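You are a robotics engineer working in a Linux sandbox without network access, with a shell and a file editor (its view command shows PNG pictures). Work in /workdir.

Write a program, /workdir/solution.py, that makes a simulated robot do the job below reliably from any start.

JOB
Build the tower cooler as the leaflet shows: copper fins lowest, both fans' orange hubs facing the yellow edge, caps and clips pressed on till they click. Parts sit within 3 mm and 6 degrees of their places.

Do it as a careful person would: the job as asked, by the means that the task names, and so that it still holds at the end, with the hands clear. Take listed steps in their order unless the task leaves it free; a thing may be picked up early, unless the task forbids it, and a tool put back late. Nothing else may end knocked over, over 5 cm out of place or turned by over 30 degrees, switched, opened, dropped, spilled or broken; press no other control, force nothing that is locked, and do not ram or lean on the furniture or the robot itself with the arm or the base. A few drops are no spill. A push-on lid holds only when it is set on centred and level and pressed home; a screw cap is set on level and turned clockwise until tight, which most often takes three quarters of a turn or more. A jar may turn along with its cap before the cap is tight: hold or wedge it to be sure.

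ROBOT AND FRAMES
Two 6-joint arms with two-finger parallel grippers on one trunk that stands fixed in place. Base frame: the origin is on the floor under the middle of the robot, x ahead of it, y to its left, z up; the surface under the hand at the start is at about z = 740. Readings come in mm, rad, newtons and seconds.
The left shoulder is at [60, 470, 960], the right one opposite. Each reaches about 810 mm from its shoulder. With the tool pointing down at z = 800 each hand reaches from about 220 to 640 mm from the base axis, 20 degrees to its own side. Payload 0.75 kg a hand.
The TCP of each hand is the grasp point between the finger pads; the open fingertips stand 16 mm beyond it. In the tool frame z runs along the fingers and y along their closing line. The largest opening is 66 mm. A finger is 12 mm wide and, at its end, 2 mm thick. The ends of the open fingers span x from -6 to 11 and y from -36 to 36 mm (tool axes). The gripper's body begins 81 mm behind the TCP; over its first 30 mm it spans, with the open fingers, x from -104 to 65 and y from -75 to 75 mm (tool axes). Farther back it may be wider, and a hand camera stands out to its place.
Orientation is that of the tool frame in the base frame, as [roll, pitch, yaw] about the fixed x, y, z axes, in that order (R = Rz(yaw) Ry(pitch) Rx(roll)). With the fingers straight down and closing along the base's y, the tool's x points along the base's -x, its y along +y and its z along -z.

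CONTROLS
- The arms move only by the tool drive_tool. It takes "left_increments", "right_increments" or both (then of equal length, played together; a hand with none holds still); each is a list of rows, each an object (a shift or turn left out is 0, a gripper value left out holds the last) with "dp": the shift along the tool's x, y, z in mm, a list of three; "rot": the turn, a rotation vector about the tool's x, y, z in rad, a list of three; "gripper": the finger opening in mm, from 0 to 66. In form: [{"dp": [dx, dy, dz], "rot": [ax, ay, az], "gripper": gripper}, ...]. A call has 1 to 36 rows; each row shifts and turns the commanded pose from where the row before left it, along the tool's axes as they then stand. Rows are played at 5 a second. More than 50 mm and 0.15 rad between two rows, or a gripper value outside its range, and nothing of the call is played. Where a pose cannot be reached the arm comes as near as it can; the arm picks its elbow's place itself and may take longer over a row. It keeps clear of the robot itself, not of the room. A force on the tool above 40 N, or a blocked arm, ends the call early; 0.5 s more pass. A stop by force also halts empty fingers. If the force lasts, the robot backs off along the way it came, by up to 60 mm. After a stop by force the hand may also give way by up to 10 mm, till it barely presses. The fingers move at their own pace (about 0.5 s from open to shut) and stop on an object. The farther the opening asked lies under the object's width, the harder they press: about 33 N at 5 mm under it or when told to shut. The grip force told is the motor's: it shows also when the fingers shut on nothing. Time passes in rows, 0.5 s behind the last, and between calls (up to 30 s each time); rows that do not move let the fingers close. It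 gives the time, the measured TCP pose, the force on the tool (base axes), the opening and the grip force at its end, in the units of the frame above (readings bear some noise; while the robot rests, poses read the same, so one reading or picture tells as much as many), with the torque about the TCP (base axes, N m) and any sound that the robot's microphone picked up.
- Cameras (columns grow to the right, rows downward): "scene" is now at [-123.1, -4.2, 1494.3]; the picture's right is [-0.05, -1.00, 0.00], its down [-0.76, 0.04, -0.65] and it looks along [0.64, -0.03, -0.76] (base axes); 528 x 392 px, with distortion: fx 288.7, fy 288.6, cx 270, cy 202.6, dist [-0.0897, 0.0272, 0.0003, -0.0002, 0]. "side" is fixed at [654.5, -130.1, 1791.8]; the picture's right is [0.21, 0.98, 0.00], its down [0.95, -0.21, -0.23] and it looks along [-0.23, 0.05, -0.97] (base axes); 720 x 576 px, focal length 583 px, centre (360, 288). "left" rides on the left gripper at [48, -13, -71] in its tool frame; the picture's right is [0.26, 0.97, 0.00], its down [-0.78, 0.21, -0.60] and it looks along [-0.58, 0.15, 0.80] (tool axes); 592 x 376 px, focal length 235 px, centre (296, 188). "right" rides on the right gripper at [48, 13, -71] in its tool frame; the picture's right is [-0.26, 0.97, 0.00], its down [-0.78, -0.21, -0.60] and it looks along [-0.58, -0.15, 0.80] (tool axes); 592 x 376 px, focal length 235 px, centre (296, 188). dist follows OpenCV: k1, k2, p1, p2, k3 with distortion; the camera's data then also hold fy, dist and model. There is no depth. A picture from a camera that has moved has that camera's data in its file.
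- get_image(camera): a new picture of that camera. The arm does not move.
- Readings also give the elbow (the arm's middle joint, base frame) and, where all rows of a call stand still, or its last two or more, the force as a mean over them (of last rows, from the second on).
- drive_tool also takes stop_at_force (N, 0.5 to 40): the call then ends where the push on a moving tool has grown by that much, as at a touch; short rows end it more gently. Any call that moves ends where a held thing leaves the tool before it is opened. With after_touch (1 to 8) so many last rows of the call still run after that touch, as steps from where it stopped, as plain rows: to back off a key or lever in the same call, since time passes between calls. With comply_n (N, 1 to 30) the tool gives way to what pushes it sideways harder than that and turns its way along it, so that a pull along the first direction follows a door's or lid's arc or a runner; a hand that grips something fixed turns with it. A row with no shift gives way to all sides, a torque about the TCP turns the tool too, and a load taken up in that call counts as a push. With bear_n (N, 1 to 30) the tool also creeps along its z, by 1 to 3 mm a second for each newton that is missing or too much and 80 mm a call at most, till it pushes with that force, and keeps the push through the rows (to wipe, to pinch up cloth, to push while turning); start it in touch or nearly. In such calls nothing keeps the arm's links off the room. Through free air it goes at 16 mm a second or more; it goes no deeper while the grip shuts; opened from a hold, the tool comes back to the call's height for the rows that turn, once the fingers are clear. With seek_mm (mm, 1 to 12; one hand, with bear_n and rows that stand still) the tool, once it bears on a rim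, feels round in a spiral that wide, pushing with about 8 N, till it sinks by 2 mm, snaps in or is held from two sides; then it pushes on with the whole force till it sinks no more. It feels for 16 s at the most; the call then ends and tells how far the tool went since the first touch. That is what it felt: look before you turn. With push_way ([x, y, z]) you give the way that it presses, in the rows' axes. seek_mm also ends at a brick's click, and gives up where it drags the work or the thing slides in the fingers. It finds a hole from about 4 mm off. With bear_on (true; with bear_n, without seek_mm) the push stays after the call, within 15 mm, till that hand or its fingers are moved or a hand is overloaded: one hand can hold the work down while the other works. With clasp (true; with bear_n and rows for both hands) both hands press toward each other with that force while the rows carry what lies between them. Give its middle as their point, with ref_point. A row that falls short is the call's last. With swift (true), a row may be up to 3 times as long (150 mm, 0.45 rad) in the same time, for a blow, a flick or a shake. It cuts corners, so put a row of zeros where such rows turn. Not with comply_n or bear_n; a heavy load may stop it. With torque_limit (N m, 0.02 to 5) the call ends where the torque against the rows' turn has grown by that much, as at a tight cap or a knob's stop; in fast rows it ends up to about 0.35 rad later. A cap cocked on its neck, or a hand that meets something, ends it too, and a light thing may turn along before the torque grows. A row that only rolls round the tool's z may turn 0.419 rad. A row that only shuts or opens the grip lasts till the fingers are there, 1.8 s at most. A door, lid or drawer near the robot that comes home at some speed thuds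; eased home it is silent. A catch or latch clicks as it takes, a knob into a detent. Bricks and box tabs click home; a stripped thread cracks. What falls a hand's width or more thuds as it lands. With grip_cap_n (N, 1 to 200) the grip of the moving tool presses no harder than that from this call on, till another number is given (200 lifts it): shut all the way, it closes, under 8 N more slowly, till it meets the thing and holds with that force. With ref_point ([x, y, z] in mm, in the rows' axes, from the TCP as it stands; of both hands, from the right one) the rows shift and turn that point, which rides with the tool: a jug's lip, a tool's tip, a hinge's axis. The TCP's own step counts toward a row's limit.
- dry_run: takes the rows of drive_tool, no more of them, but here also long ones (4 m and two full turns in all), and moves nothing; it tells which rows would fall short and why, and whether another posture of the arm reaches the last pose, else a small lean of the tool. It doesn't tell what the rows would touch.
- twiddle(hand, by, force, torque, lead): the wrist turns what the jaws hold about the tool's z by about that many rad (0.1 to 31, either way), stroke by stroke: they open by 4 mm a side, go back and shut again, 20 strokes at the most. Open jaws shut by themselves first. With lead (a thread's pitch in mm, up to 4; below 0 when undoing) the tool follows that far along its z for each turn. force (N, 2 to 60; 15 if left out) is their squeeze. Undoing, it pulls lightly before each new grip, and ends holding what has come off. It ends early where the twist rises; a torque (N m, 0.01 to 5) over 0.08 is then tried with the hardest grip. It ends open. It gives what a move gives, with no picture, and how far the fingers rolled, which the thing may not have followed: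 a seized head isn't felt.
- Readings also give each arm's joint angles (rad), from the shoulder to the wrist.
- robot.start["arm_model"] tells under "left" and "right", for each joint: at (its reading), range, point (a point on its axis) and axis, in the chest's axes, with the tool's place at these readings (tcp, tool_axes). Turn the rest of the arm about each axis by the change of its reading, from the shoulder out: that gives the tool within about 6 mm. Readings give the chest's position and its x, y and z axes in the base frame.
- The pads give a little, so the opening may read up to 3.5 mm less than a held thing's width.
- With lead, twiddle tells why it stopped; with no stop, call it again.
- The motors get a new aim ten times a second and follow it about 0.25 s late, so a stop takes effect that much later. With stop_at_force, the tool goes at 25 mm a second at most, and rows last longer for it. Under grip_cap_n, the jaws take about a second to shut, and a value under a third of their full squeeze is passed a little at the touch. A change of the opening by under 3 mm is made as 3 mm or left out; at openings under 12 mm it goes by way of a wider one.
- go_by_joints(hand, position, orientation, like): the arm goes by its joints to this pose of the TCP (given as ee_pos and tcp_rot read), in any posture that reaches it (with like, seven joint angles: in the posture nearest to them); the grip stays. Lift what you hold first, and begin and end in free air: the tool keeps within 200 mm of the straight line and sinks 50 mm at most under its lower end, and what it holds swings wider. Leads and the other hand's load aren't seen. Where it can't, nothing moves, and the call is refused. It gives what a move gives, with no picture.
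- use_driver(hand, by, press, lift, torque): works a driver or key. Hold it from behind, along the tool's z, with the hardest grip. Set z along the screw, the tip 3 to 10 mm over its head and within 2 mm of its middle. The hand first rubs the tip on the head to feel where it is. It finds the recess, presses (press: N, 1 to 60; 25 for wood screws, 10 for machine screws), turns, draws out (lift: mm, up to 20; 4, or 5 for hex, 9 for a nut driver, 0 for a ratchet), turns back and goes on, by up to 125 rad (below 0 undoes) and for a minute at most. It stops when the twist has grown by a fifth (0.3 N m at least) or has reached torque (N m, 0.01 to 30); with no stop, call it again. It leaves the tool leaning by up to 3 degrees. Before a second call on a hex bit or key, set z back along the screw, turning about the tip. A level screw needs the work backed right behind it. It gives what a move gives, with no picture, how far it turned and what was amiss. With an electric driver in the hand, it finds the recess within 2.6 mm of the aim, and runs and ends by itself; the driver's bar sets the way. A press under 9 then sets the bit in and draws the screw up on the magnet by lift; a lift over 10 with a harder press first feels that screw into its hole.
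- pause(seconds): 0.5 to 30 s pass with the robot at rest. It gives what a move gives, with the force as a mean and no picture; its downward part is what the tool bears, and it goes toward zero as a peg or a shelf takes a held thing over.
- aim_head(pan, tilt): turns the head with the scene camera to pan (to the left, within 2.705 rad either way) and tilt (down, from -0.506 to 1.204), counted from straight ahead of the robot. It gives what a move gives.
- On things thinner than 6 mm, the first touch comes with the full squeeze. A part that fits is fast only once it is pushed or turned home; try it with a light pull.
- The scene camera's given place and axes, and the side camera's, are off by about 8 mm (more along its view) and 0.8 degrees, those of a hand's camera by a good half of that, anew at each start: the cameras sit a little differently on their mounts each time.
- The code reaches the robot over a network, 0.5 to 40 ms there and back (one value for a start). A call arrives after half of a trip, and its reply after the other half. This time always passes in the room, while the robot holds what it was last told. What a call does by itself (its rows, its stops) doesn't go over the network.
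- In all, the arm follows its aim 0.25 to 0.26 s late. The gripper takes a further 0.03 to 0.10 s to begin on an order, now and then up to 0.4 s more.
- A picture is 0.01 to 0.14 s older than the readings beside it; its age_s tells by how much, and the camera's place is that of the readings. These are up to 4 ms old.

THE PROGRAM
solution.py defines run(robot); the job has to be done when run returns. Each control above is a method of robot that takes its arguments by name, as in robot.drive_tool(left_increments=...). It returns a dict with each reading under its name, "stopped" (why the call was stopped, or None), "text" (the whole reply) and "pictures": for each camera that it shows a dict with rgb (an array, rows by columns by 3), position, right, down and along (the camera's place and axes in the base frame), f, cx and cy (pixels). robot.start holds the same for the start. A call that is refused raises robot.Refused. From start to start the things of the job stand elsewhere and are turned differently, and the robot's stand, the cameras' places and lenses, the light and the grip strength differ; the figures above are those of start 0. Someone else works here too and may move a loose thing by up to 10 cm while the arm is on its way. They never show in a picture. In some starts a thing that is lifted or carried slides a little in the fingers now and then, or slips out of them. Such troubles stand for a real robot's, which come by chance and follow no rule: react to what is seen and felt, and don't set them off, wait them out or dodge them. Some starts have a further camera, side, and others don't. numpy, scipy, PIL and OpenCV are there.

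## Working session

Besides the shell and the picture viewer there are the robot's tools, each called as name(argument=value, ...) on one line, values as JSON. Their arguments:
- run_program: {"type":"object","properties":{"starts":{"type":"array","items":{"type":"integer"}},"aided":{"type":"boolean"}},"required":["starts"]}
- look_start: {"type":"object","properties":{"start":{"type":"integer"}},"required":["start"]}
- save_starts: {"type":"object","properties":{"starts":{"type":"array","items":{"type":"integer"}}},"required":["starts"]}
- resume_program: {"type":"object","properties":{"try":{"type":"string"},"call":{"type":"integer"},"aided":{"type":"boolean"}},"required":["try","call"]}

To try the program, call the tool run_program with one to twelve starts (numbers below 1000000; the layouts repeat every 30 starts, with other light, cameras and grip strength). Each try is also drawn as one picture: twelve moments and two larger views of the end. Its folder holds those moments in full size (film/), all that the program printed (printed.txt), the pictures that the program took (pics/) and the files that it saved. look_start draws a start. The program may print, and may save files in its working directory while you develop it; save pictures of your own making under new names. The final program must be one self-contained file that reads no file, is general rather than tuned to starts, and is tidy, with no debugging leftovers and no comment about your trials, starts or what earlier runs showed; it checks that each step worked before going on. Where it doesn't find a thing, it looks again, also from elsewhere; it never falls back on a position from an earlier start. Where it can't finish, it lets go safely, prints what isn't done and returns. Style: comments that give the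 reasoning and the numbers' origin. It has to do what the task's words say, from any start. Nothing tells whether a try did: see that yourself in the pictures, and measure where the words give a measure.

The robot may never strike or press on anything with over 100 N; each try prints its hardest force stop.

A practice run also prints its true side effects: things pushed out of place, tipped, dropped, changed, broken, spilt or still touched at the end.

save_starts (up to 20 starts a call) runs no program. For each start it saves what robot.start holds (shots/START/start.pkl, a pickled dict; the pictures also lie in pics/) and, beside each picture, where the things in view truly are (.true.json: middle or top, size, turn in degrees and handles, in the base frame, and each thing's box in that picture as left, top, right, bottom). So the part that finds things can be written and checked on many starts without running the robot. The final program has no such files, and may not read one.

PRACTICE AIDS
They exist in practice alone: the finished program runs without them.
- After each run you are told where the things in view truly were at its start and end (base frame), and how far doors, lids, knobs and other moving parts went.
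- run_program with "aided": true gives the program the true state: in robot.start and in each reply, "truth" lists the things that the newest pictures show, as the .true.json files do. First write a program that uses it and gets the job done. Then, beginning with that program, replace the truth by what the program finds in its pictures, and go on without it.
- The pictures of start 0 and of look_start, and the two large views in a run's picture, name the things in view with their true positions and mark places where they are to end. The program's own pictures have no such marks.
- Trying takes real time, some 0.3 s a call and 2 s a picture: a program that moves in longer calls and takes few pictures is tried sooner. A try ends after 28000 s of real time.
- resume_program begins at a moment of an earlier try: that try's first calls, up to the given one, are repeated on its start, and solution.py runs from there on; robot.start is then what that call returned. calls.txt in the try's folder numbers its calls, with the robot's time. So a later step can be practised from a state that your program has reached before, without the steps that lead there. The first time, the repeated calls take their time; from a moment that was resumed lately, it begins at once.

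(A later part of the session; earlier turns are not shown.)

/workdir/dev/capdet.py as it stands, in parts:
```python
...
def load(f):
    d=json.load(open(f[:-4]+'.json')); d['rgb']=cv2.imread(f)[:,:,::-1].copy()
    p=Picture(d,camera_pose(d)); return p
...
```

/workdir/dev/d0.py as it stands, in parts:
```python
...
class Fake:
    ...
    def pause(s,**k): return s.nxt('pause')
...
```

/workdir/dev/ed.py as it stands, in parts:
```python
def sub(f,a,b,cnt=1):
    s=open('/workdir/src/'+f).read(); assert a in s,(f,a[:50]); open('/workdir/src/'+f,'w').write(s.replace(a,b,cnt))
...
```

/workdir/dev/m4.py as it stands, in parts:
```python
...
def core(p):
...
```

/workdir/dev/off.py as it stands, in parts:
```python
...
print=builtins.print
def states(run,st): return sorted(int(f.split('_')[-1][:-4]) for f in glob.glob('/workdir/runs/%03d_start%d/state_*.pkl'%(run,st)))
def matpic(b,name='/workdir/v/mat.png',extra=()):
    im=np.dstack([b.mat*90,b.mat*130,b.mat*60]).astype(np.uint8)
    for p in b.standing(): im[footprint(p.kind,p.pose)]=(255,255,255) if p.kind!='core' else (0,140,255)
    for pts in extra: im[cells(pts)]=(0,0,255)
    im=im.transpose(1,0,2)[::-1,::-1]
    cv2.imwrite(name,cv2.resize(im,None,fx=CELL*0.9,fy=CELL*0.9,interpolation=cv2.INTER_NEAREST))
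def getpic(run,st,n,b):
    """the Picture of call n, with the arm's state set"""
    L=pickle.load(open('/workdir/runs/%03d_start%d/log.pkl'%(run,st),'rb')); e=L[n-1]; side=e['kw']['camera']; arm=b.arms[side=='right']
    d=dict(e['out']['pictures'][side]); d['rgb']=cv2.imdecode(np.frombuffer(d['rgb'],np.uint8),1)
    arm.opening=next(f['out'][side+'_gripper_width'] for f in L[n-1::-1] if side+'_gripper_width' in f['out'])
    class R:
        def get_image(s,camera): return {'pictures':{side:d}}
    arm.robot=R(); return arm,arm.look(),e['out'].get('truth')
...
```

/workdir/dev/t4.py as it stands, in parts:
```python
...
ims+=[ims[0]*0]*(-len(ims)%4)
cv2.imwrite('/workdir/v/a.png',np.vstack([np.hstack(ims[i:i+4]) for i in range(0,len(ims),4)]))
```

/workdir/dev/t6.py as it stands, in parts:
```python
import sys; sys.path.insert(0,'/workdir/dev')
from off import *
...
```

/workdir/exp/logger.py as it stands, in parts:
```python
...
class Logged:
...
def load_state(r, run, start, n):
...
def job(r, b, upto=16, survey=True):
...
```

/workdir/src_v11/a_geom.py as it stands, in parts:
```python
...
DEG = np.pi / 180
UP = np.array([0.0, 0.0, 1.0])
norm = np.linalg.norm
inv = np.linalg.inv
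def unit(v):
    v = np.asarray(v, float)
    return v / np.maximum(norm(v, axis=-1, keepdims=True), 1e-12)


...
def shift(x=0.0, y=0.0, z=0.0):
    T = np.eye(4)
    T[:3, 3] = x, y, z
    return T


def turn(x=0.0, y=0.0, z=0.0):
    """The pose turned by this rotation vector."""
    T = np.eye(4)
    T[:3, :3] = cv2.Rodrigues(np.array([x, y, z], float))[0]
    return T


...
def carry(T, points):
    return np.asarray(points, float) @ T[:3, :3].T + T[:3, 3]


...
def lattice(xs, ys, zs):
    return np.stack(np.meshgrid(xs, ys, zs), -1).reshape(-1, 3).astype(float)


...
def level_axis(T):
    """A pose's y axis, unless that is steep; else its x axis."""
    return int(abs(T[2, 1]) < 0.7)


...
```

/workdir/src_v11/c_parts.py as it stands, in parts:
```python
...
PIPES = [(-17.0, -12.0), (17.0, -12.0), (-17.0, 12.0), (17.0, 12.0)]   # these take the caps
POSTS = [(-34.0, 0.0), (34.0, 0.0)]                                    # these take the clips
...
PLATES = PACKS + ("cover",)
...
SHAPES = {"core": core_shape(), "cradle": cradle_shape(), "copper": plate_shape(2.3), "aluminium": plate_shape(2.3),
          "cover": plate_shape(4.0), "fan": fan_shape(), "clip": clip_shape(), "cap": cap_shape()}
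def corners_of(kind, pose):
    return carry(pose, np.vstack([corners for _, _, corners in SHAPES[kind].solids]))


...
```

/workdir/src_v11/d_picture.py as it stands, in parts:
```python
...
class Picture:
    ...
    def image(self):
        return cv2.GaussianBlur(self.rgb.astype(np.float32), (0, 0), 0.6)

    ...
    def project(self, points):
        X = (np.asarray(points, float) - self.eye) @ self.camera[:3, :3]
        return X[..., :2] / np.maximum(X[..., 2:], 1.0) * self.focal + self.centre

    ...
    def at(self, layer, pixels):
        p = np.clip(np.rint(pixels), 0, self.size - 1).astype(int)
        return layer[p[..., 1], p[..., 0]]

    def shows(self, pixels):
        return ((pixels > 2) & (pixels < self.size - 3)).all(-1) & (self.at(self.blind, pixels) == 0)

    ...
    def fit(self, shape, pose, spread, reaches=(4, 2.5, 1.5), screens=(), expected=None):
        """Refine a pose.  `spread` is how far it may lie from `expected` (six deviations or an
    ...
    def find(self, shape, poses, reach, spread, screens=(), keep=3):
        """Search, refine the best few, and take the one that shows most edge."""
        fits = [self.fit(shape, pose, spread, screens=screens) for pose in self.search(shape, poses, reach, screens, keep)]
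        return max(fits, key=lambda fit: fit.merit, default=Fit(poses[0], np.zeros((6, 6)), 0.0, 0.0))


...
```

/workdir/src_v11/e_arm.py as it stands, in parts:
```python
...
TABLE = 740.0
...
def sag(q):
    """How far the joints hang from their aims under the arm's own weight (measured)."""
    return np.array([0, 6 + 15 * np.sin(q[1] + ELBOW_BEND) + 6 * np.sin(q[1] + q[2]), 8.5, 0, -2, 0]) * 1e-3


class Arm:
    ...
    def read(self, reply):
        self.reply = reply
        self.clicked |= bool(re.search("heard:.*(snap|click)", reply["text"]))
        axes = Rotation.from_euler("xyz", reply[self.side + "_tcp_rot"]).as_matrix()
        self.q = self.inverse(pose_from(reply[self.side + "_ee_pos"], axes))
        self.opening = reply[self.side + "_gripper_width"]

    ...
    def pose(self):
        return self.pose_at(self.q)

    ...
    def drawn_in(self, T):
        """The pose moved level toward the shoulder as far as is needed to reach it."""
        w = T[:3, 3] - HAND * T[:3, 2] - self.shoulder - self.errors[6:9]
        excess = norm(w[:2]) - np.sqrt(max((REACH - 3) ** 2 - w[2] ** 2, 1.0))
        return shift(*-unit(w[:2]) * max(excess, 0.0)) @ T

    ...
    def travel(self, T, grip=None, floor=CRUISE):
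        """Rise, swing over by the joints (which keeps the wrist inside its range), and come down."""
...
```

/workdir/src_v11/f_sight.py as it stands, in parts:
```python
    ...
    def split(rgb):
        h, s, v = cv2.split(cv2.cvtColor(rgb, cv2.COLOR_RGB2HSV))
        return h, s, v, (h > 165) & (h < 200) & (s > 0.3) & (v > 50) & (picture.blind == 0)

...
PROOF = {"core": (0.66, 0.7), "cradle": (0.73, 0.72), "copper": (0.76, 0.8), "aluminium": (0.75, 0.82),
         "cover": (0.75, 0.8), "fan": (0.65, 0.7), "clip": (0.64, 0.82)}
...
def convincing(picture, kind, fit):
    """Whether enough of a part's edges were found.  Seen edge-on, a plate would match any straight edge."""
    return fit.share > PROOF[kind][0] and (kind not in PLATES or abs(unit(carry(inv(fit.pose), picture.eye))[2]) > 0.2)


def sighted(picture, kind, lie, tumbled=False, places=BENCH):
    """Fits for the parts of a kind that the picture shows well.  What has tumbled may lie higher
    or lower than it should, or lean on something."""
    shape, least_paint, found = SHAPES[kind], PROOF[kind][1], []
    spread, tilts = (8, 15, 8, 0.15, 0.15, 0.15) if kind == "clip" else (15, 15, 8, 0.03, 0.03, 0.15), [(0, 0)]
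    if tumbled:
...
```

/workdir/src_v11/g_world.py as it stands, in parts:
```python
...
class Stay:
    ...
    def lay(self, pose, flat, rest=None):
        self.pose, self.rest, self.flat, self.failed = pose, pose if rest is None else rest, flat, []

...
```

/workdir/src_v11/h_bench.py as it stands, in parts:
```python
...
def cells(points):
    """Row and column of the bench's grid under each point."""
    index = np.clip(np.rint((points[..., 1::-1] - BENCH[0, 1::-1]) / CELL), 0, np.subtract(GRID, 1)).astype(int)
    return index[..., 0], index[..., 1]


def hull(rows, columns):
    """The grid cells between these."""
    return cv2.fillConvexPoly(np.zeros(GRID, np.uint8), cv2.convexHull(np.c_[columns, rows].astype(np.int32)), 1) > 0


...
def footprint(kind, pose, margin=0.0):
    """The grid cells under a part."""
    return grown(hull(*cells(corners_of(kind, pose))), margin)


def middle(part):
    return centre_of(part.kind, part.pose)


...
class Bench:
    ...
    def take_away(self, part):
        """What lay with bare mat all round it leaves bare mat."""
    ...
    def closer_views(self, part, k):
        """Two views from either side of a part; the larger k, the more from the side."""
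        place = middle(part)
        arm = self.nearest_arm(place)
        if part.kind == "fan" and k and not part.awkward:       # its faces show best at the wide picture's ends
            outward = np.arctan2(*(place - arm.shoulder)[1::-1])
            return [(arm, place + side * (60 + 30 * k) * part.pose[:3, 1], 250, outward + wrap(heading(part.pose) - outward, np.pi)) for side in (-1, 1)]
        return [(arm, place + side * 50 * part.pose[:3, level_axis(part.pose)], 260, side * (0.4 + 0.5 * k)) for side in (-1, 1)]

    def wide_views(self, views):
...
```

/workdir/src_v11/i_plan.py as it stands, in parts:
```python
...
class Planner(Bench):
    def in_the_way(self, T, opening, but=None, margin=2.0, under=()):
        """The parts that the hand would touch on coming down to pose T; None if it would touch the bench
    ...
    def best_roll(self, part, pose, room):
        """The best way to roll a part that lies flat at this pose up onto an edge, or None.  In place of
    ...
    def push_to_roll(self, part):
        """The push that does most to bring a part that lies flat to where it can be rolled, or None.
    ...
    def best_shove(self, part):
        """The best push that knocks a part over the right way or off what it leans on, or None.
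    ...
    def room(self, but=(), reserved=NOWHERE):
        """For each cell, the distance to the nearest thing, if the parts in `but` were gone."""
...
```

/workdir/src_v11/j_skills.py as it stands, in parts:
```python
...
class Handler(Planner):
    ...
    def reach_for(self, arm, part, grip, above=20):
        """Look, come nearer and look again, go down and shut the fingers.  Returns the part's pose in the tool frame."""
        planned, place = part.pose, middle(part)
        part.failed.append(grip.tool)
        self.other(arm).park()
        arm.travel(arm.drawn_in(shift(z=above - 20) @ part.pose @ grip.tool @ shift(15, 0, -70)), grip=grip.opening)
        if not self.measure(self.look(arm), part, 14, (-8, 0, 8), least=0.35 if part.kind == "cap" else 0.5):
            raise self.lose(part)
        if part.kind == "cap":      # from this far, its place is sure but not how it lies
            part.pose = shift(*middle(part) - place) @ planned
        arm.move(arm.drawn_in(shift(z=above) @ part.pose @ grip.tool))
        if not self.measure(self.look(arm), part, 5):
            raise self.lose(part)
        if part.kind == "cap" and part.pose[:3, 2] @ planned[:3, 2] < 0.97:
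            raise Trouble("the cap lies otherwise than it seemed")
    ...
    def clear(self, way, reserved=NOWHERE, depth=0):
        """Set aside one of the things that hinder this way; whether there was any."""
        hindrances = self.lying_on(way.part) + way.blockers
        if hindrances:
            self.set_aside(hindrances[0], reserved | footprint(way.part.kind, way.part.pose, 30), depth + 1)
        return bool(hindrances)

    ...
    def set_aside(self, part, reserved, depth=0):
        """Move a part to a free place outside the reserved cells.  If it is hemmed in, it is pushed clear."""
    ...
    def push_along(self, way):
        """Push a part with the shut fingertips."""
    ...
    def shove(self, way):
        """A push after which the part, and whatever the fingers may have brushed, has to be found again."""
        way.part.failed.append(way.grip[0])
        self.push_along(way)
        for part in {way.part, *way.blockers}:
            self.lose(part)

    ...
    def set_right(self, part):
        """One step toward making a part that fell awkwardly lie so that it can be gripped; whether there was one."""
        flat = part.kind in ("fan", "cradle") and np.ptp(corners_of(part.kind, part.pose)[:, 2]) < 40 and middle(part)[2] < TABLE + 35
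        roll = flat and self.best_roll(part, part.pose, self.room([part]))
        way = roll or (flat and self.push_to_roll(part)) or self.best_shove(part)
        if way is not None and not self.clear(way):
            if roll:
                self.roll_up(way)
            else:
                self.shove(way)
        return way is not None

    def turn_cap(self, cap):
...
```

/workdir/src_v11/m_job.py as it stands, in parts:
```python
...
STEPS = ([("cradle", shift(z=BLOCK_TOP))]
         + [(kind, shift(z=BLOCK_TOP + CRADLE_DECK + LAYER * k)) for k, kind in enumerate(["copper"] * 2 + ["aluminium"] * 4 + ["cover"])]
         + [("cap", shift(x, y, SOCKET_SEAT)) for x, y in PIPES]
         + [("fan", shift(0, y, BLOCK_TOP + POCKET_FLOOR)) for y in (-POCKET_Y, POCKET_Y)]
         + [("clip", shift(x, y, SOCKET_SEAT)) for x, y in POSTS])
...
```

```bash
cd /workdir && cat src/c_parts.py | sed -n 1,110p; cat > dev/t7.py <<'E'
import sys; sys.path.insert(0,'/workdir/dev')
from off import *
np.set_printoptions(precision=2,suppress=True,linewidth=200)
real=pickle.load
def plain(picture,pose):
    P=lattice(np.linspace(-41,41,21),np.linspace(-48,48,25),0)
    P=P[np.min([norm(P[:,:2]-h,axis=1) for h in PIPES+POSTS],axis=0)>6]
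    px=picture.project(carry(pose,P)); ok=picture.shows(px); g=picture.at(picture.image.sum(2),px[ok])
    return np.percentile(g,(5,15,50))/np.percentile(g,85) if ok.sum()>30 else None
for run,st,lo,hi,mx in [(60,268,385,700,22),(60,268,0,55,6),(60,237,0,55,6),(60,208,0,55,6),(59,193,0,55,6),(59,202,0,55,6),(59,199,0,55,6),(59,186,0,55,6)]:
    pickle.load=real
    if not states(run,st): continue
    b=load_state(None,run,st,states(run,st)[0])
    L=real(open('/workdir/runs/%03d_start%d/log.pkl'%(run,st),'rb')); pickle.load=lambda f: L if 'log.pkl' in f.name else real(f)
    k=0
    for e in L:
        if e['name']!='get_image' or not max(lo,9)<e['n']<hi or e['kw']['camera']=='scene': continue
        t=next((x for x in e['out']['truth'] if 'cradle' in x['name']),None)
        if t is None: continue
        arm,pic,_=getpic(run,st,e['n'],b)
        c=np.array(t['centre'],float)
        if not pic.shows(pic.project(c)) or norm(c-pic.eye)>420: continue
        out=[]
        for roll in (0,180):
            poses=[shift(*c[:2],TABLE+11)@turn(z=(a)*DEG)@turn(y=roll*DEG)@shift(z=-11) for a in range(0,180,6)]
            f=pic.find(SHAPES['cradle'],poses,10,(15,15,2,.008,.008,.15),(),6); out.append(f)
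        print(run,st,e['n'],t['tilt'],'d%d'%norm(c-pic.eye),*['sh%.2f seen%d m%.2f |'%(f.share,f.seen,f.merit) for f in out],plain(pic,out[1].pose))
        k+=1
        if k>=mx: break
E
python dev/t7.py 2>&1 | cut -c1-200 | head -70
```

```text
# ======================================================================================
# The parts.  Sizes were measured with the hand cameras.  Each origin is the middle of the
# underside; x is the plates' long way, and the yellow edge and the hubs face -y.
# ======================================================================================
PIPES = [(-17.0, -12.0), (17.0, -12.0), (-17.0, 12.0), (17.0, 12.0)]   # these take the caps
POSTS = [(-34.0, 0.0), (34.0, 0.0)]                                    # these take the clips
ROD_TOP = 112.0
BLOCK_TOP = 28.0        # the cradle sits on the core's copper block
CRADLE_DECK = 16.0      # the fin packs sit on the cradle's deck
POCKET_FLOOR = 9.0
POCKET_DEPTH = 13.0
POCKET_Y = 35.0
PLATE = 8.0             # thickness of a fin pack and of the cover
LAYER = 8.45            # and their distance in the stack
STACK_TOP = BLOCK_TOP + CRADLE_DECK + 6 * LAYER + PLATE
SOCKET_SEAT = ROD_TOP - 8       # a rod goes 8 mm deep into a cap or a clip
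PACKS = ("copper", "aluminium")
PLATES = PACKS + ("cover",)
FAN_FACE = shift(z=40) @ turn(x=90 * DEG)


def drilled(shape, z, face=np.eye(4)):
    for x, y in PIPES + POSTS:
        shape.mark(circle(x, y, 3.25, 12), z, face, 1.3)
    return shape


def core_shape():
    s = Shape(3.0).prism(rectangle(-64.8, 64.8, -55.1, 55.1), 0, 15.6, weights=(0.4, 0.4, 1))
    s.mark(rectangle(-60.4, 60.4, -55.3, -47.7), 16.1)
    s.prism(rectangle(-39.6, 39.6, -19.3, 19.3), 15.6, 28.3, weights=(0.3, 0.3, 1))
    for x0, x1 in ((-59.8, -41), (41, 59.8)):
        s.prism(rectangle(x0, x1, -11.8, 11.8), 15.6, 23.3, weights=(0, 0, 0.6))
    for x, y in PIPES + POSTS:
        s.prism(circle(x, y, 2.95, 12), 28.3, ROD_TOP - 2.2, weights=(0.5, 1, 0))
        s.prism(circle(x, y, 2.95, 12), ROD_TOP - 2.2, ROD_TOP, circle(x, y, 1.7, 12))
    return s


def cradle_shape():
    s = Shape(3.0).prism(rectangle(-44.1, 44.1, -51, 51), 0, POCKET_FLOOR, weights=(0.6, 0.6, 0))
    s.prism(rectangle(-44.1, 44.1, -22.1, 22.1, 2.2), POCKET_FLOOR, CRADLE_DECK, weights=(0.3, 0, 1))
    for flip in (np.eye(4), turn(z=np.pi)):
        for wall, rim in (((-44.1, 44.1, 48.1, 51), (-44.1, 44.1, 49.6, 51)),
                          ((40.5, 44.1, 24.8, 48.1), (42.5, 44.1, 24.8, 48.1)),
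                          ((-44.1, -40.5, 24.8, 48.1), (-44.1, -42.5, 24.8, 48.1))):
            s.prism(rectangle(*wall), POCKET_FLOOR, 17.5, frame=flip, weights=(0, 0, 0))
            s.prism(rectangle(*wall), 17.5, 22, rectangle(*rim), flip, weights=(0.3, 0, 0.3))
    return drilled(s, CRADLE_DECK)


def plate_shape(corner):
    s = Shape().prism(rectangle(-40.05, 40.05, -22.05, 22.05, corner), 0, PLATE, weights=(0.5, 0.3, 1))
    return drilled(drilled(s, PLATE), 0, turn(x=np.pi))


def fan_shape():
    """From above only the short edges tell where a fan is along its length, so they count more."""
    s = Shape().prism(rectangle(-40, 40, -40, 40, 4), -12.5, 12.5, frame=FAN_FACE, weights=(1, 3, 1))
    for face in (FAN_FACE, FAN_FACE @ turn(y=np.pi)):
        s.mark(circle(0, 0, 38, 40), 12.5, face, 0.5)
    return s.mark(circle(0, 0, 13, 24), 12.5, FAN_FACE)


def clip_shape():
    s = Shape(2.0).prism(rectangle(-5, 5, -51.5, 51.5), 14.7, 24)
    s.prism(circle(0, 0, 5.9), 0, 14.7, weights=(1, 1, 0)).mark(circle(0, 0, 3.2, 12), 0, turn(x=np.pi))
    for flip in (np.eye(4), turn(z=np.pi)):
        s.line(*carry(flip, [(-5, 51.5, 24), (5, 51.5, 24)]), flip[:3, 1], UP, weight=3)     # as with a fan
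        s.prism(rectangle(-5, 5, 48.2, 51.5), 5.2, 14.7, frame=flip, weights=(0, 1, 0))
        s.prism(rectangle(-5, 5, 50.8, 51.5), 1.4, 5.2, rectangle(-5, 5, 48.2, 51.5), flip, (0.6, 0.6, 0))
    return s


def cap_shape():
    """The sides mirror whatever is around, so the flat top counts most."""
    s = Shape(1.2).prism(circle(0, 0, 6, 24), 0, 11, weights=(0.6, 0.6, 0))
    s.mark(circle(0, 0, 3.2, 12), 0, turn(x=np.pi))
    return s.prism(circle(0, 0, 6, 24), 11, 12.3, circle(0, 0, 5.05, 24), weights=(0.6, 0, 1))


SHAPES = {"core": core_shape(), "cradle": cradle_shape(), "copper": plate_shape(2.3), "aluminium": plate_shape(2.3),
          "cover": plate_shape(4.0), "fan": fan_shape(), "clip": clip_shape(), "cap": cap_shape()}


def corners_of(kind, pose):
    return carry(pose, np.vstack([corners for _, _, corners in SHAPES[kind].solids]))


def centre_of(kind, pose):
    corners = corners_of(kind, pose)
    return (corners.min(0) + corners.max(0)) / 2


# The fingers are wedges that toe in by 6 degrees, so they hold with their tips.  The middle
# of the tips' edge lies beside the TCP.
TIP = np.array([3.6, 0.0, 15.4])
PALM = -73.5        # along the tool's z: where the rods' tops were felt to touch between the fingers


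def finger_shape(opening):
    return fingers_at(round(2 * opening) / 2)


@functools.lru_cache(None)
def fingers_at(opening):
    s = Shape(3.0)
    for side in (-1, 1):
        def section(x0, x1, y0, y1):
            return rectangle(x0, x1, *sorted([side * (opening / 2 + y0), side * (opening / 2 + y1)]))
60 268 390 180 d330 sh0.74 seen345 m4.27 | sh0.85 seen130 m3.65 | [0.88 0.91 0.96]
60 268 392 180 d281 sh0.64 seen287 m3.51 | sh0.77 seen81 m2.89 | [0.88 0.91 0.95]
60 268 394 180 d244 sh0.77 seen208 m3.83 | sh0.99 seen46 m3.14 | [0.86 0.9  0.95]
60 268 396 180 d278 sh0.67 seen279 m3.65 | sh0.78 seen82 m2.93 | [0.84 0.88 0.92]
60 268 398 180 d243 sh0.77 seen191 m3.71 | sh0.98 seen45 m3.08 | [0.87 0.89 0.94]
60 268 401 180 d164 sh0.62 seen292 m3.42 | sh0.88 seen102 m3.52 | [0.85 0.9  0.97]
60 268 403 180 d113 sh0.41 seen244 m2.14 | sh0.92 seen59 m3.15 | [0.69 0.74 0.88]
60 268 411 180 d327 sh0.64 seen345 m3.70 | sh0.76 seen131 m3.29 | [0.89 0.92 0.96]
60 268 413 180 d274 sh0.66 seen285 m3.58 | sh0.78 seen80 m2.92 | [0.87 0.9  0.94]
60 268 415 180 d243 sh0.78 seen218 m3.94 | sh0.99 seen47 m3.14 | [0.86 0.9  0.95]
60 268 424 180 d322 sh0.65 seen298 m3.61 | sh0.90 seen96 m3.57 | [0.7  0.86 0.98]
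60 268 426 180 d322 sh0.63 seen292 m3.44 | sh0.85 seen92 m3.29 | [0.72 0.85 0.98]
60 268 428 180 d327 sh0.60 seen313 m3.37 | sh0.81 seen98 m3.19 | [0.7  0.83 0.96]
60 268 432 180 d305 sh0.64 seen242 m3.30 | sh0.99 seen54 m3.28 | [0.76 0.86 0.99]
60 268 434 180 d316 sh0.60 seen221 m3.04 | sh0.86 seen71 m3.10 | [0.81 0.91 0.99]
60 268 436 180 d342 sh0.57 seen303 m3.19 | sh0.88 seen98 m3.47 | [0.67 0.8  0.94]
60 268 438 180 d317 sh0.58 seen267 m3.08 | sh0.54 seen85 m2.05 | [0.76 0.86 0.98]
60 268 440 180 d307 sh0.55 seen164 m2.53 | sh0.98 seen47 m3.13 | [0.73 0.86 0.95]
60 268 442 180 d323 sh0.60 seen308 m3.35 | sh0.90 seen98 m3.57 | [0.77 0.89 0.98]
60 268 448 180 d359 sh0.66 seen345 m3.81 | sh0.85 seen130 m3.65 | [0.76 0.87 0.98]
60 268 450 180 d295 sh0.65 seen195 m3.18 | sh0.98 seen45 m3.06 | [0.76 0.83 0.97]
60 268 452 180 d316 sh0.60 seen248 m3.13 | sh0.70 seen99 m2.80 | [0.68 0.83 0.97]
60 268 17 0 d368 sh0.81 seen313 m4.52 | sh0.87 seen98 m3.46 | [0.64 0.75 0.9 ]
60 268 35 0 d370 sh0.80 seen291 m4.41 | sh0.69 seen102 m2.75 | [0.63 0.76 0.92]
60 268 48 0 d399 sh0.87 seen335 m5.00 | sh0.79 seen131 m3.43 | [0.48 0.68 0.89]
60 237 10 0 d377 sh0.91 seen301 m5.06 | sh0.92 seen116 m3.86 | [0.61 0.7  0.9 ]
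60 237 12 0 d377 sh0.91 seen266 m4.87 | sh0.92 seen110 m3.77 | [0.61 0.7  0.89]
60 237 14 0 d377 sh0.91 seen287 m4.95 | sh0.86 seen93 m3.37 | [0.59 0.7  0.91]
60 237 19 0 d370 sh0.86 seen294 m4.75 | sh0.81 seen85 m3.08 | [0.62 0.71 0.9 ]
60 237 35 0 d353 sh0.88 seen196 m4.27 | sh0.94 seen47 m2.99 | [0.65 0.75 0.91]
60 208 10 0 d324 sh0.86 seen236 m4.41 | sh0.93 seen55 m3.10 | [0.67 0.74 0.89]
60 208 12 0 d324 sh0.85 seen236 m4.40 | sh0.93 seen55 m3.11 | [0.67 0.75 0.89]
60 208 14 0 d324 sh0.86 seen236 m4.41 | sh0.93 seen55 m3.10 | [0.68 0.75 0.89]
60 208 17 0 d366 sh0.81 seen313 m4.57 | sh0.88 seen98 m3.48 | [0.63 0.75 0.89]
60 208 35 0 d371 sh0.81 seen291 m4.44 | sh0.69 seen102 m2.75 | [0.63 0.74 0.9 ]
60 208 48 0 d400 sh0.86 seen236 m4.42 | sh0.80 seen96 m3.16 | [0.53 0.71 0.88]
59 202 10 0 d387 sh0.84 seen340 m4.85 | sh0.78 seen134 m3.39 | [0.66 0.74 0.86]
59 202 12 0 d387 sh0.85 seen317 m4.79 | sh0.76 seen118 m3.17 | [0.65 0.74 0.87]
59 202 19 0 d370 sh0.81 seen339 m4.68 | sh0.73 seen128 m3.11 | [0.67 0.75 0.88]
59 202 21 0 d337 sh0.84 seen202 m4.12 | sh0.83 seen51 m2.71 | [0.66 0.76 0.9 ]
59 202 35 0 d359 sh0.83 seen345 m4.78 | sh0.91 seen130 m3.93 | [0.67 0.74 0.89]
59 186 19 0 d363 sh0.88 seen313 m4.91 | sh0.90 seen98 m3.57 | [0.65 0.73 0.9 ]
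59 186 35 0 d353 sh0.88 seen208 m4.35 | sh0.96 seen51 m3.11 | [0.66 0.74 0.91]
```

```bash
cd /workdir && sed -n 110,150p src/c_parts.py; awk '$1>=570 && $1<=625' runs/060_start237/debug.txt | cut -c1-200 | head -40; python - <<'E'
import pickle
L=pickle.load(open('/workdir/runs/060_start237/log.pkl','rb'))
for e in L:
    if 584<=e['n']<=600:
        o=e['out']
        t=[x for x in o.get('truth',[]) if 'cooler fan' in x['name']]
        print(e['n'],e['name'],list(e['kw'])[:1],len(e['kw'].get('right_increments',[])),o.get('right_ee_pos'),o.get('right_tcp_rot'),o.get('right_gripper_width'),o.get('stopped'),[(x['centre'],x['yaw'],x.get('tilt')) for x in t])
E
```

```text
            return rectangle(x0, x1, *sorted([side * (opening / 2 + y0), side * (opening / 2 + y1)]))
        s.prism(section(-28.4, 12.9, 5.7, 25.8), -55, 0, section(-4.95, 4.95, -0.07, 1.8),
                shift(*TIP) @ turn(y=-0.057), (0, 1, 1))
        s.prism(section(-16, 29.2, 5.7, 36), -48.6, -37.6, section(-14, 21.2, 5.7, 25), weights=(0, 0, 0))
        s.prism(section(-18, 29.2, 5.7, 36), -64.6, -48.6, weights=(0, 0, 0))
    return s


def box_points(x0, x1, y0, y1, z0, z1):
    """Points about 10 mm apart on a box's faces."""
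    ticks = [np.linspace(a, b, int((b - a) / 10) + 2) for a, b in ((x0, x1), (y0, y1), (z0, z1))]
    grid = np.stack(np.meshgrid(*ticks), -1).reshape(-1, 3)
    return grid[((grid == (x0, y0, z0)) | (grid == (x1, y1, z1))).any(1)]


# Behind the fingers: the rail, a pad on one side, the camera on the other, and the wrist.
HAND_BODY = np.vstack([box_points(-30, 28, -75, 75, -102, -78), box_points(-104, -40, -26, 26, -130, -86),
                       box_points(30, 68, -26, 26, -92, -64), box_points(-32, 32, -32, 32, -230, -110)])


def finger_points(opening):
    """Points on the fingers, closest together near the tips."""
    up = np.array([0, 2, 4, 7, 10, 14, 19, 25, 33, 44, 55, 66, 80, 93])[:, None, None]
    x = np.interp(up, (0, 55, 64, 80, 93), (-1.4, -22, -22, -22, -22)), np.interp(up, (0, 50, 64, 80), (8.6, 19, 29, 29))
    y = np.interp(up, (0, 55), (0, 5.7)), np.interp(up, (0, 55, 64), (1.9, 25.8, 30))
    grid = np.broadcast_arrays(x[0] + (x[1] - x[0]) * np.linspace(0, 1, 4)[:, None],
                               opening / 2 + y[0] + (y[1] - y[0]) * np.array([0, 1]), TIP[2] - up)
    points = np.stack(grid, -1).reshape(-1, 3)
    return np.vstack([points, points * (1, -1, 1)])


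def hand_points(opening):
    return np.vstack([finger_points(opening), HAND_BODY])


def clears_rods(tool, opening):
    """Whether a hand with this pose on the core misses the rods, which could pass between its points."""
    axes = carry(inv(tool), [(x, y, z) for x, y in PIPES + POSTS for z in np.linspace(BLOCK_TOP, ROD_TOP, 22)])
    return finger_shape(opening).depth(axes).max() < -5.5 and (axes[np.abs(axes[:, 0]) < 72, 2] > PALM - 0.5).all()

 570    heard: snap
 570    push 12 [ 0.61  0.79 -1.49] [2.6, 1.6, 11.3] 10.9 True
 572   STEP 11 cap
 574    heights [0.86, 0.85, 0.73] 0
 574    measure cap 0.86 65 [ 0.03 -0.17 -0.18 -0.53 -0.16  0.01] 
 576    heights [0.82, 0.82, 0.51] 0
 576    measure cap 0.82 65 [-0.07  0.13  0.12 -0.38 -0.02  0.  ] 
 580    pick cap right pitch 0 skew 0 miss [ 0.24 -0.14 -0.01] width 10.8 12 25.5
 582    load cap 0.92 25 [-0.43 -0.01  0.08 -0.14  0.35 -0.  ]
 584    load cap 0.77 25 [-0.03  0.04  0.01  0.04 -0.02 -0.01]
 586    put miss [ 0.4   0.1  -0.32]
 590    heights [0.78, 0.78, 0.53] 0
 590    measure cap 0.78 64 [-0.02 -0.38  0.14 -0.48  0.36  0.  ] 
 592    heights [0.6, 0.58, 0.56] 0
 592    measure cap 0.6 66 [ 0.03  0.3  -1.35  0.23 -0.37 -0.  ] 
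 594    heights [0.75, 0.76, 0.72] 0
 594    measure cap 0.75 90 [ 0.02 -0.16  0.07  1.01 -0.34 -0.  ] 
 598    pick cap right pitch -40 skew 0 miss [-4.93  0.22 -5.53] width 0.0 12 20.5
 599 Once more, as the fingers missed the cap.
 602    heights [0.76, 0.76, 0.65] 0
 602    measure cap 0.76 64 [ 0.    3.07  0.75 -3.09  0.09  0.  ] 
 604    heights [0.79, 0.79, 0.51] 0
 604    measure cap 0.79 64 [ 0.02 -0.33  0.04 -2.57  0.33 -0.01] 
 608    pick cap right pitch 0 skew 0 miss [-0.65  0.38 -0.35] width 10.6 12 26.0
 610    load cap 0.75 22 [-0.56  0.1  -0.39 -0.17  0.02 -0.02]
 613    load cap 0.9 22 [ 0.04  0.01 -0.04 -0.02  0.13 -0.  ]
 615    put miss [ 0.49  0.66 -0.91]
 619    heights [0.78, 0.78, 0.53] 0
 619    measure cap 0.78 64 [-0.03 -2.    1.08  0.53  0.34 -0.  ] 
 621    heights [0.71, 0.71, 0.58] 0
 621    measure cap 0.71 78 [-0.04 -0.18  0.74 -2.44 -0.38 -0.01] 
 623    heights [0.75, 0.77, 0.31] 0
 623    measure cap 0.75 76 [ 0.19 -0.26 -0.89 -0.76  0.04 -0.  ] 
584 get_image ['camera'] 0 None None None None [([578.0, -168.0, 780.0], -45.0, 0), ([587.0, -362.0, 780.0], -31.0, 0)]
585 drive_tool ['right_increments'] 5 [450.3, -178.3, 762.6] [-3.128, -0.03, -1.026] 10.8 None [([578.0, -168.0, 780.0], -45.0, 0), ([587.0, -362.0, 780.0], -31.0, 0)]
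586 drive_tool ['right_increments'] 5 [449.8, -178.0, 755.8] [-3.13, -0.025, -1.021] 10.8 None [([578.0, -168.0, 780.0], -45.0, 0), ([587.0, -362.0, 780.0], -31.0, 0)]
587 drive_tool ['right_increments'] 2 [449.8, -178.0, 755.9] [-3.13, -0.023, -1.021] 10.8 None [([578.0, -168.0, 780.0], -45.0, 0), ([587.0, -362.0, 780.0], -31.0, 0)]
588 drive_tool ['right_increments'] 4 [449.4, -178.0, 755.9] [-3.131, -0.023, -1.021] 23.8 None [([578.0, -168.0, 780.0], -45.0, 0), ([587.0, -362.0, 780.0], -31.0, 0)]
589 drive_tool ['right_increments'] 5 [449.8, -178.2, 779.2] [-3.126, -0.023, -1.026] 23.8 None [([578.0, -168.0, 780.0], -45.0, 0), ([587.0, -362.0, 780.0], -31.0, 0)]
590 get_image ['camera'] 0 None None None None [([578.0, -168.0, 780.0], -45.0, 0), ([587.0, -362.0, 780.0], -31.0, 0)]
591 drive_tool ['right_increments'] 34 [471.9, -223.0, 812.5] [-3.126, -0.67, 2.117] 19.7 None [([578.0, -168.0, 780.0], -45.0, 0), ([587.0, -362.0, 780.0], -31.0, 0)]
592 get_image ['camera'] 0 None None None None [([578.0, -168.0, 780.0], -45.0, 0), ([587.0, -362.0, 780.0], -31.0, 0)]
593 drive_tool ['right_increments'] 6 [446.4, -160.3, 792.8] [3.075, -0.67, 2.239] 19.7 None [([578.0, -168.0, 780.0], -45.0, 0), ([574.0, -322.0, 795.0], -26.0, 51)]
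594 get_image ['camera'] 0 None None None None [([578.0, -168.0, 780.0], -45.0, 0), ([574.0, -322.0, 795.0], -25.0, 51)]
595 drive_tool ['right_increments'] 8 [450.2, -201.8, 752.0] [-3.08, -0.681, 2.046] 19.7 None [([578.0, -168.0, 780.0], -45.0, 0), ([586.0, -320.0, 752.0], 12.0, 90)]
596 drive_tool ['right_increments'] 5 [454.3, -200.3, 751.9] [-3.121, -0.667, 2.086] 20.0 None [([578.0, -168.0, 780.0], -45.0, 0), ([586.0, -320.0, 752.0], 12.0, 90)]
597 drive_tool ['right_increments'] 1 [457.6, -198.8, 751.4] [-3.124, -0.663, 2.091] 20.0 None [([578.0, -168.0, 780.0], -45.0, 0), ([589.0, -319.0, 752.0], 12.0, 90)]
598 drive_tool ['right_increments'] 4 [459.0, -198.5, 751.4] [-3.128, -0.662, 2.091] 0.0 None [([578.0, -168.0, 780.0], -45.0, 0), ([590.0, -319.0, 752.0], 12.0, 90)]
599 drive_tool ['right_increments'] 4 [459.5, -198.3, 750.9] [-3.133, -0.66, 2.093] 20.0 None [([578.0, -168.0, 780.0], -45.0, 0), ([590.0, -318.0, 752.0], 12.0, 90)]
600 drive_tool ['right_increments'] 13 [460.0, -201.5, 879.4] [-3.117, -0.649, 2.078] 20.0 None [([578.0, -168.0, 780.0], -45.0, 0), ([590.0, -318.0, 752.0], 12.0, 90)]
```

```bash
cd /workdir && cat dev/fanroll.py | head -20; cat > dev/t8.py <<'E'
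import sys; sys.path.insert(0,'/workdir/dev')
from off import *
real=pickle.load
def face(pic,pose,side,y=12.0,k=2.2):
    u=np.linspace(-44,44,int(88*k)); X,Z=np.meshgrid(u*-side,40-u)
    px=pic.project(carry(pose,np.stack([X,np.full_like(X,side*y),Z],-1).reshape(-1,3))).reshape(len(u),len(u),2).astype(np.float32)
    im=cv2.remap(pic.rgb,px,None,cv2.INTER_CUBIC)
    return (255*(im/255.)**0.55).astype(np.uint8)
rows=[]
for run,st in [(60,237),(60,208),(60,268),(59,202),(59,186),(59,193)]:
    pickle.load=real
    if not states(run,st): continue
    b=load_state(None,run,st,states(run,st)[0])
    L=real(open('/workdir/runs/%03d_start%d/log.pkl'%(run,st),'rb')); pickle.load=lambda f: L if 'log.pkl' in f.name else real(f)
    got=[]
    for e in L:
        if e['name']!='get_image' or not 9<e['n']<min(states(run,st)[0]+150,400) or e['kw']['camera']=='scene': continue
        arm,pic,_=getpic(run,st,e['n'],b)
        for fan in [p for p in b.loose if p.kind=='fan']:
            eye=carry(inv(fan.pose),pic.eye)-(0,0,40); facing=abs(eye[1])/norm(eye)
            if facing>0.35 and pic.shows(pic.project(corners_of('fan',fan.pose))).all():
                got.append((facing/norm(eye),np.sign(eye[1]),pic,fan,facing,norm(eye)))
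    row=[]
    for side in (-1,1):
        for g in sorted([g for g in got if g[1]==side],key=lambda g:-g[0])[:3]:
            f=g[2].find(SHAPES['fan'],[g[3].pose],6,(5,5,2,.01,.01,.05)); im=face(g[2],f.pose,side,6).copy(); cv2.putText(im,'%d %.2f %d'%(st,g[4],g[5]),(2,12),0,0.4,(255,255,0),1); row.append(im)
        row+=[np.zeros((193,193,3),np.uint8)]*(-len(row)%3 if row else 3)
    row+=[np.zeros((193,193,3),np.uint8)]*(6-len(row))
    rows.append(np.hstack(row))
cv2.imwrite('/workdir/v/a.png',np.vstack(rows)[:,:,::-1])
E
python dev/t8.py 2>&1 | tail -5
```

```text
import pickle,glob,sys
for d in sorted(glob.glob('/workdir/runs/0[456][0-9]_start*/log.pkl')):
    try: L=pickle.load(open(d,'rb'))
    except Exception: continue
    if len(L)<400: continue
    ev=[];last={}
    end=None
    for e in L:
        t=e['out'].get('truth') or []
        if t:
            bad=[(x['name'][:9],x['tilt']) for x in t if x['tilt']>30 and 'cap' not in x['name'] and 'clip' not in x['name']]
            if bad and not ev: ev=[e['n'],bad]
            end=bad
    print(d.split('/')[3],len(L),ev,'END',end) if end is not None else None
```

View /workdir/v/a.png

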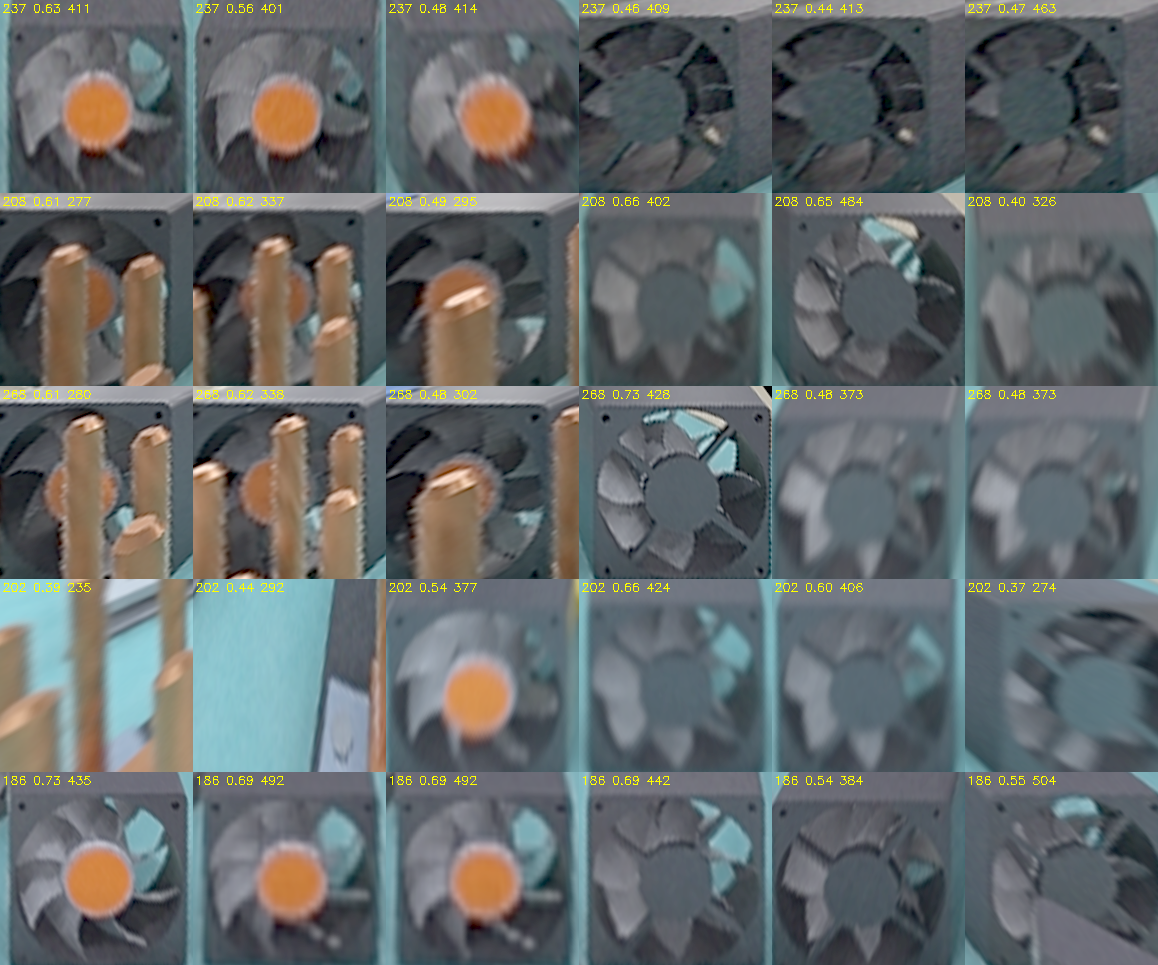

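```bash
cd /workdir && cat > dev/t9.py <<'E'
import sys; sys.path.insert(0,'/workdir/dev')
from off import *
np.set_printoptions(precision=2,suppress=True,linewidth=200)
real=pickle.load
def evenness(picture,pose):
    P=lattice(np.linspace(-41,41,21),np.linspace(-48,48,25),22*(carry(inv(pose),picture.eye)[2]>0))
    px=picture.project(carry(pose,P)); g=picture.at(picture.image.sum(2),px[picture.shows(px)])
    return np.percentile(g,15)/np.percentile(g,85) if len(g)>30 else None
R=[(int(f.split('/')[3][:3]),int(f.split('/')[3].split('start')[1])) for f in sorted(glob.glob('/workdir/runs/0[56]*/log.pkl'))]
for run,st,lo,hi,mx in [(60,268,385,700,25)]+[(r,s,0,55,3) for r,s in R if r in (51,53,59,60)]:
    pickle.load=real
    if not states(run,st): continue
    try: b=load_state(None,run,st,states(run,st)[0])
    except Exception: continue
    L=real(open('/workdir/runs/%03d_start%d/log.pkl'%(run,st),'rb')); pickle.load=lambda f: L if 'log.pkl' in f.name else real(f)
    out=[]
    for e in L:
        if e['name']!='get_image' or not max(lo,9)<e['n']<hi or e['kw']['camera']=='scene': continue
        t=next((x for x in e['out'].get('truth',[]) if 'cradle' in x['name']),None)
        if t is None: continue
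        arm,pic,_=getpic(run,st,e['n'],b)
        c=np.array(t['centre'],float)
        if not pic.shows(pic.project(c)) or norm(c-pic.eye)>420: continue
        o=[]
        for roll in (0,180):
            poses=[shift(*c[:2],TABLE+11)@turn(z=(t['yaw']+a)*DEG)@turn(y=roll*DEG)@shift(z=-11) for a in (-4,0,4)]
            f=pic.find(SHAPES['cradle'],poses,10,(15,15,2,.008,.008,.15),(),3); o.append(evenness(pic,f.pose) or 0)
        out.append('%.2f/%.2f'%tuple(o))
        if len(out)>=mx: break
    print(run,st,*out)
E
python dev/t9.py 2>&1 | cut -c1-300 | head -60; grep -n "def level_axis" -A4 src/a_geom.py
```

```text
60 268 0.90/0.91 0.89/0.90 0.87/0.89 0.85/0.87 0.88/0.89 0.86/0.89 0.70/0.73 0.90/0.91 0.88/0.90 0.87/0.89 0.83/0.83 0.84/0.83 0.80/0.81 0.84/0.84 0.86/0.90 0.73/0.77 0.83/0.83 0.75/0.84 0.85/0.86 0.86/0.86 0.81/0.81 0.80/0.80 0.87/0.87 0.83/0.84 0.85/0.85
51 0 0.73/0.71 0.66/0.68 0.67/0.70
51 1 0.74/0.77 0.67/0.72 0.75/0.76
51 2 0.69/0.68 0.72/0.66 0.77/0.77
51 3 0.70/0.68 0.70/0.69 0.72/0.75
51 4 0.72/0.72 0.71/0.72 0.71/0.72
51 5 0.76/0.76 0.76/0.76 0.76/0.76
51 6 0.69/0.71 0.73/0.73
51 7 0.74/0.73 0.71/0.73 0.72/0.70
51 8 0.74/0.76 0.75/0.76 0.76/0.77
51 9 0.62/0.68 0.66/0.67 0.62/0.69
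53 50 0.72/0.73 0.75/0.74 0.67/0.70
53 51 0.69/0.72 0.73/0.74 0.72/0.72
53 52 0.71/0.71 0.71/0.73 0.72/0.73
53 53 0.73/0.74 0.73/0.74 0.73/0.73
53 54 0.71/0.71 0.74/0.72 0.77/0.77
53 55 0.73/0.73 0.72/0.73 0.72/0.75
53 56 0.74/0.73 0.62/0.66 0.68/0.67
53 57 0.70/0.69 0.75/0.75
53 58 0.77/0.78 0.79/0.80 0.71/0.71
53 59 0.71/0.72 0.71/0.71 0.70/0.70
59 147 0.71/0.71 0.71/0.70 0.73/0.73
59 178 0.72/0.73 0.71/0.73 0.72/0.74
59 180 0.72/0.73 0.69/0.70 0.80/0.81
59 182 0.72/0.73 0.76/0.78 0.73/0.74
59 186 0.71/0.73 0.75/0.74
59 198 0.76/0.77 0.76/0.77 0.78/0.79
59 202 0.73/0.73 0.72/0.74 0.74/0.74
59 204 0.71/0.72 0.74/0.75 0.58/0.63
59 207 0.72/0.72 0.72/0.72 0.70/0.76
59 208 0.73/0.74 0.73/0.74 0.73/0.75
60 193 0.70/0.72 0.73/0.73 0.62/0.66
60 196 0.76/0.76 0.76/0.77 0.77/0.77
60 199 0.67/0.70 0.71/0.74 0.67/0.70
60 208 0.73/0.74 0.73/0.75 0.73/0.74
60 209 0.71/0.73 0.71/0.74 0.73/0.75
60 210 0.71/0.72 0.72/0.72 0.71/0.71
60 232 0.71/0.73 0.73/0.73 0.69/0.71
60 237 0.71/0.69 0.70/0.68 0.71/0.69
60 238 0.74/0.74 0.74/0.77 0.75/0.75
60 268 0.73/0.73 0.75/0.75 0.63/0.67
81:def level_axis(T):
82-    """A pose's y axis, unless that is steep; else its x axis."""
83-    return int(abs(T[2, 1]) < 0.7)
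84-
85-
```

```bash
cd /workdir && python - <<'E'
exec(open('/workdir/dev/ed.py').read())
sub('f_sight.py','''    """Whether enough of a part's edges were found.  Seen edge-on, a plate would match any straight edge."""
    return fit.share > PROOF[kind][0] and (kind not in PLATES or abs(unit(carry(inv(fit.pose), picture.eye))[2]) > 0.2)
''','''    """Whether enough of a part's edges were found.  Seen edge-on, a plate would match any straight edge."""
    facing = unit(carry(inv(fit.pose), picture.eye))[2]
    if kind == "cradle" and facing > 0:     # seams on its underside look like the pockets' rims, but only pockets have shadows
        pixels = picture.project(carry(fit.pose, lattice(np.linspace(-41, 41, 21), np.linspace(-48, 48, 25), 22)))
        grey = picture.at(picture.image, pixels[picture.shows(pixels)]).sum(1)
        if len(grey) > 30 and np.percentile(grey, 15) > 0.82 * np.percentile(grey, 85):
            return False
    return fit.share > PROOF[kind][0] and (kind not in PLATES or abs(facing) > 0.2)
''')
sub('h_bench.py','''        return [(arm, place + side * 50 * part.pose[:3, level_axis(part.pose)], 260, side * (0.4 + 0.5 * k)) for side in (-1, 1)]
''','''        yaws = np.array([-1, 1]) * (0.4 + 0.5 * k)
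        if part.kind == "cradle" or part.awkward:       # these fill the picture's clear band from top to bottom
            return [(arm, place + np.sign(yaw) * carry(turn(z=yaw), (0, 60, 0)), 270, yaw) for yaw in yaws]
        return [(arm, place + np.sign(yaw) * 50 * part.pose[:3, level_axis(part.pose)], 260, yaw) for yaw in yaws]
''')
sub('j_skills.py','''        arm.travel(arm.drawn_in(shift(z=above - 20) @ part.pose @ grip.tool @ shift(15, 0, -70)), grip=grip.opening)
''','''        # A leaning hand that is drawn back along its fingers stays low, and may come over other things.
        posts = [arm.drawn_in(shift(z=above - 20) @ part.pose @ grip.tool @ shift(back * 15 / 70, 0, -back)) for back in (30, 50, 70)]
        free = itertools.takewhile(lambda T: not self.in_the_way(T, grip.opening, part, 6), posts[1:])
        arm.travel([posts[0], *free][-1], grip=grip.opening)
''')
sub('j_skills.py','''        """A push after which the part, and whatever the fingers may have brushed, has to be found again."""
        way.part.failed.append(way.grip[0])
        self.push_along(way)
        for part in {way.part, *way.blockers}:
''','''        """A push after which the part, and whatever it or the fingers may have brushed, has to be found again."""
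        corners, (start, end) = corners_of(way.part.kind, way.part.pose), way.grip
        swept = hull(*cells(np.vstack([corners, corners + (end - start)[:3, 3]])))
        way.part.failed.append(start)
        self.push_along(way)
        for part in {way.part, *way.blockers, *(p for p in self.loose if (swept & footprint(p.kind, p.pose)).any())}:
''')
sub('j_skills.py','''        way = roll or (flat and self.push_to_roll(part)) or self.best_shove(part)
        if way is not None and not self.clear(way):
''','''        way = roll or (flat and self.push_to_roll(part))
        around = [p for p in self.loose if p is not part and not p.awkward and norm(middle(p) - middle(part)) < 150]
        if flat and not way and around:     # make room, beginning with the tallest and nearest
            self.set_aside(min(around, key=lambda p: norm(middle(p) - middle(part) - 100 * UP)), footprint(part.kind, part.pose, 110))
            return True
        way = way or self.best_shove(part)
        if way is not None and not self.clear(way):
''')
E
cat exp/e91.py; cat > exp/e92.py <<'E'
def run(robot):
    r = Logged(robot); b = load_state(r, 60, 268, 699); r.n = 367
    for a in b.arms:
        a.read(r.pause(seconds=0.5)); a.aim = a.q - sag(a.q); a.grip = a.opening
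    part = b.lost[0]; part.pose = b.core.pose @ STEPS[0][1]
    job(r, b, upto=2, survey=False)
E
./mk.sh exp/e92.py; cat > /tmp/t.py <<'E'
import sys; sys.path.insert(0,'/workdir/dev')
from off import *
np.set_printoptions(precision=1,suppress=True,linewidth=200)
b=load_state(None,60,268,699); part=b.lost.pop(); b.loose.append(part)
L=pickle.load(open('/workdir/runs/060_start268/log.pkl','rb')); t=next(x for x in L[414]['out']['truth'] if 'cradle' in x['name']); print(t)
part.lay(shift(438,2,TABLE+22)@turn(z=t['yaw']*DEG)@turn(y=np.pi),True)
t0=time.time(); print(b.best_roll(part,part.pose,b.room([part])), b.push_to_roll(part),time.time()-t0)
matpic(b)
for p in [p for p in b.loose if p.kind=='fan' and middle(p)[0]<450]: b.take_away(p)
w=b.best_roll(part,part.pose,b.room([part])); print(w and w.cost); w=b.push_to_roll(part); print(w and (w.cost,w.goal[:3,3]))
E
python /tmp/t.py | cut -c1-300
```

```text
def run(robot):
    r=Logged(robot); b=load_state(r,54,1,410)
    job(r,b,1,survey=False)
{'name': 'fan cradle', 'centre': [441.0, 3.0, 751.0], 'size': [88.0, 102.0, 22.0], 'yaw': 78.0, 'tilt': 180, 'foot_top_z': [740.0, 762.0]}
None None 0.7579450607299805
None
None
```

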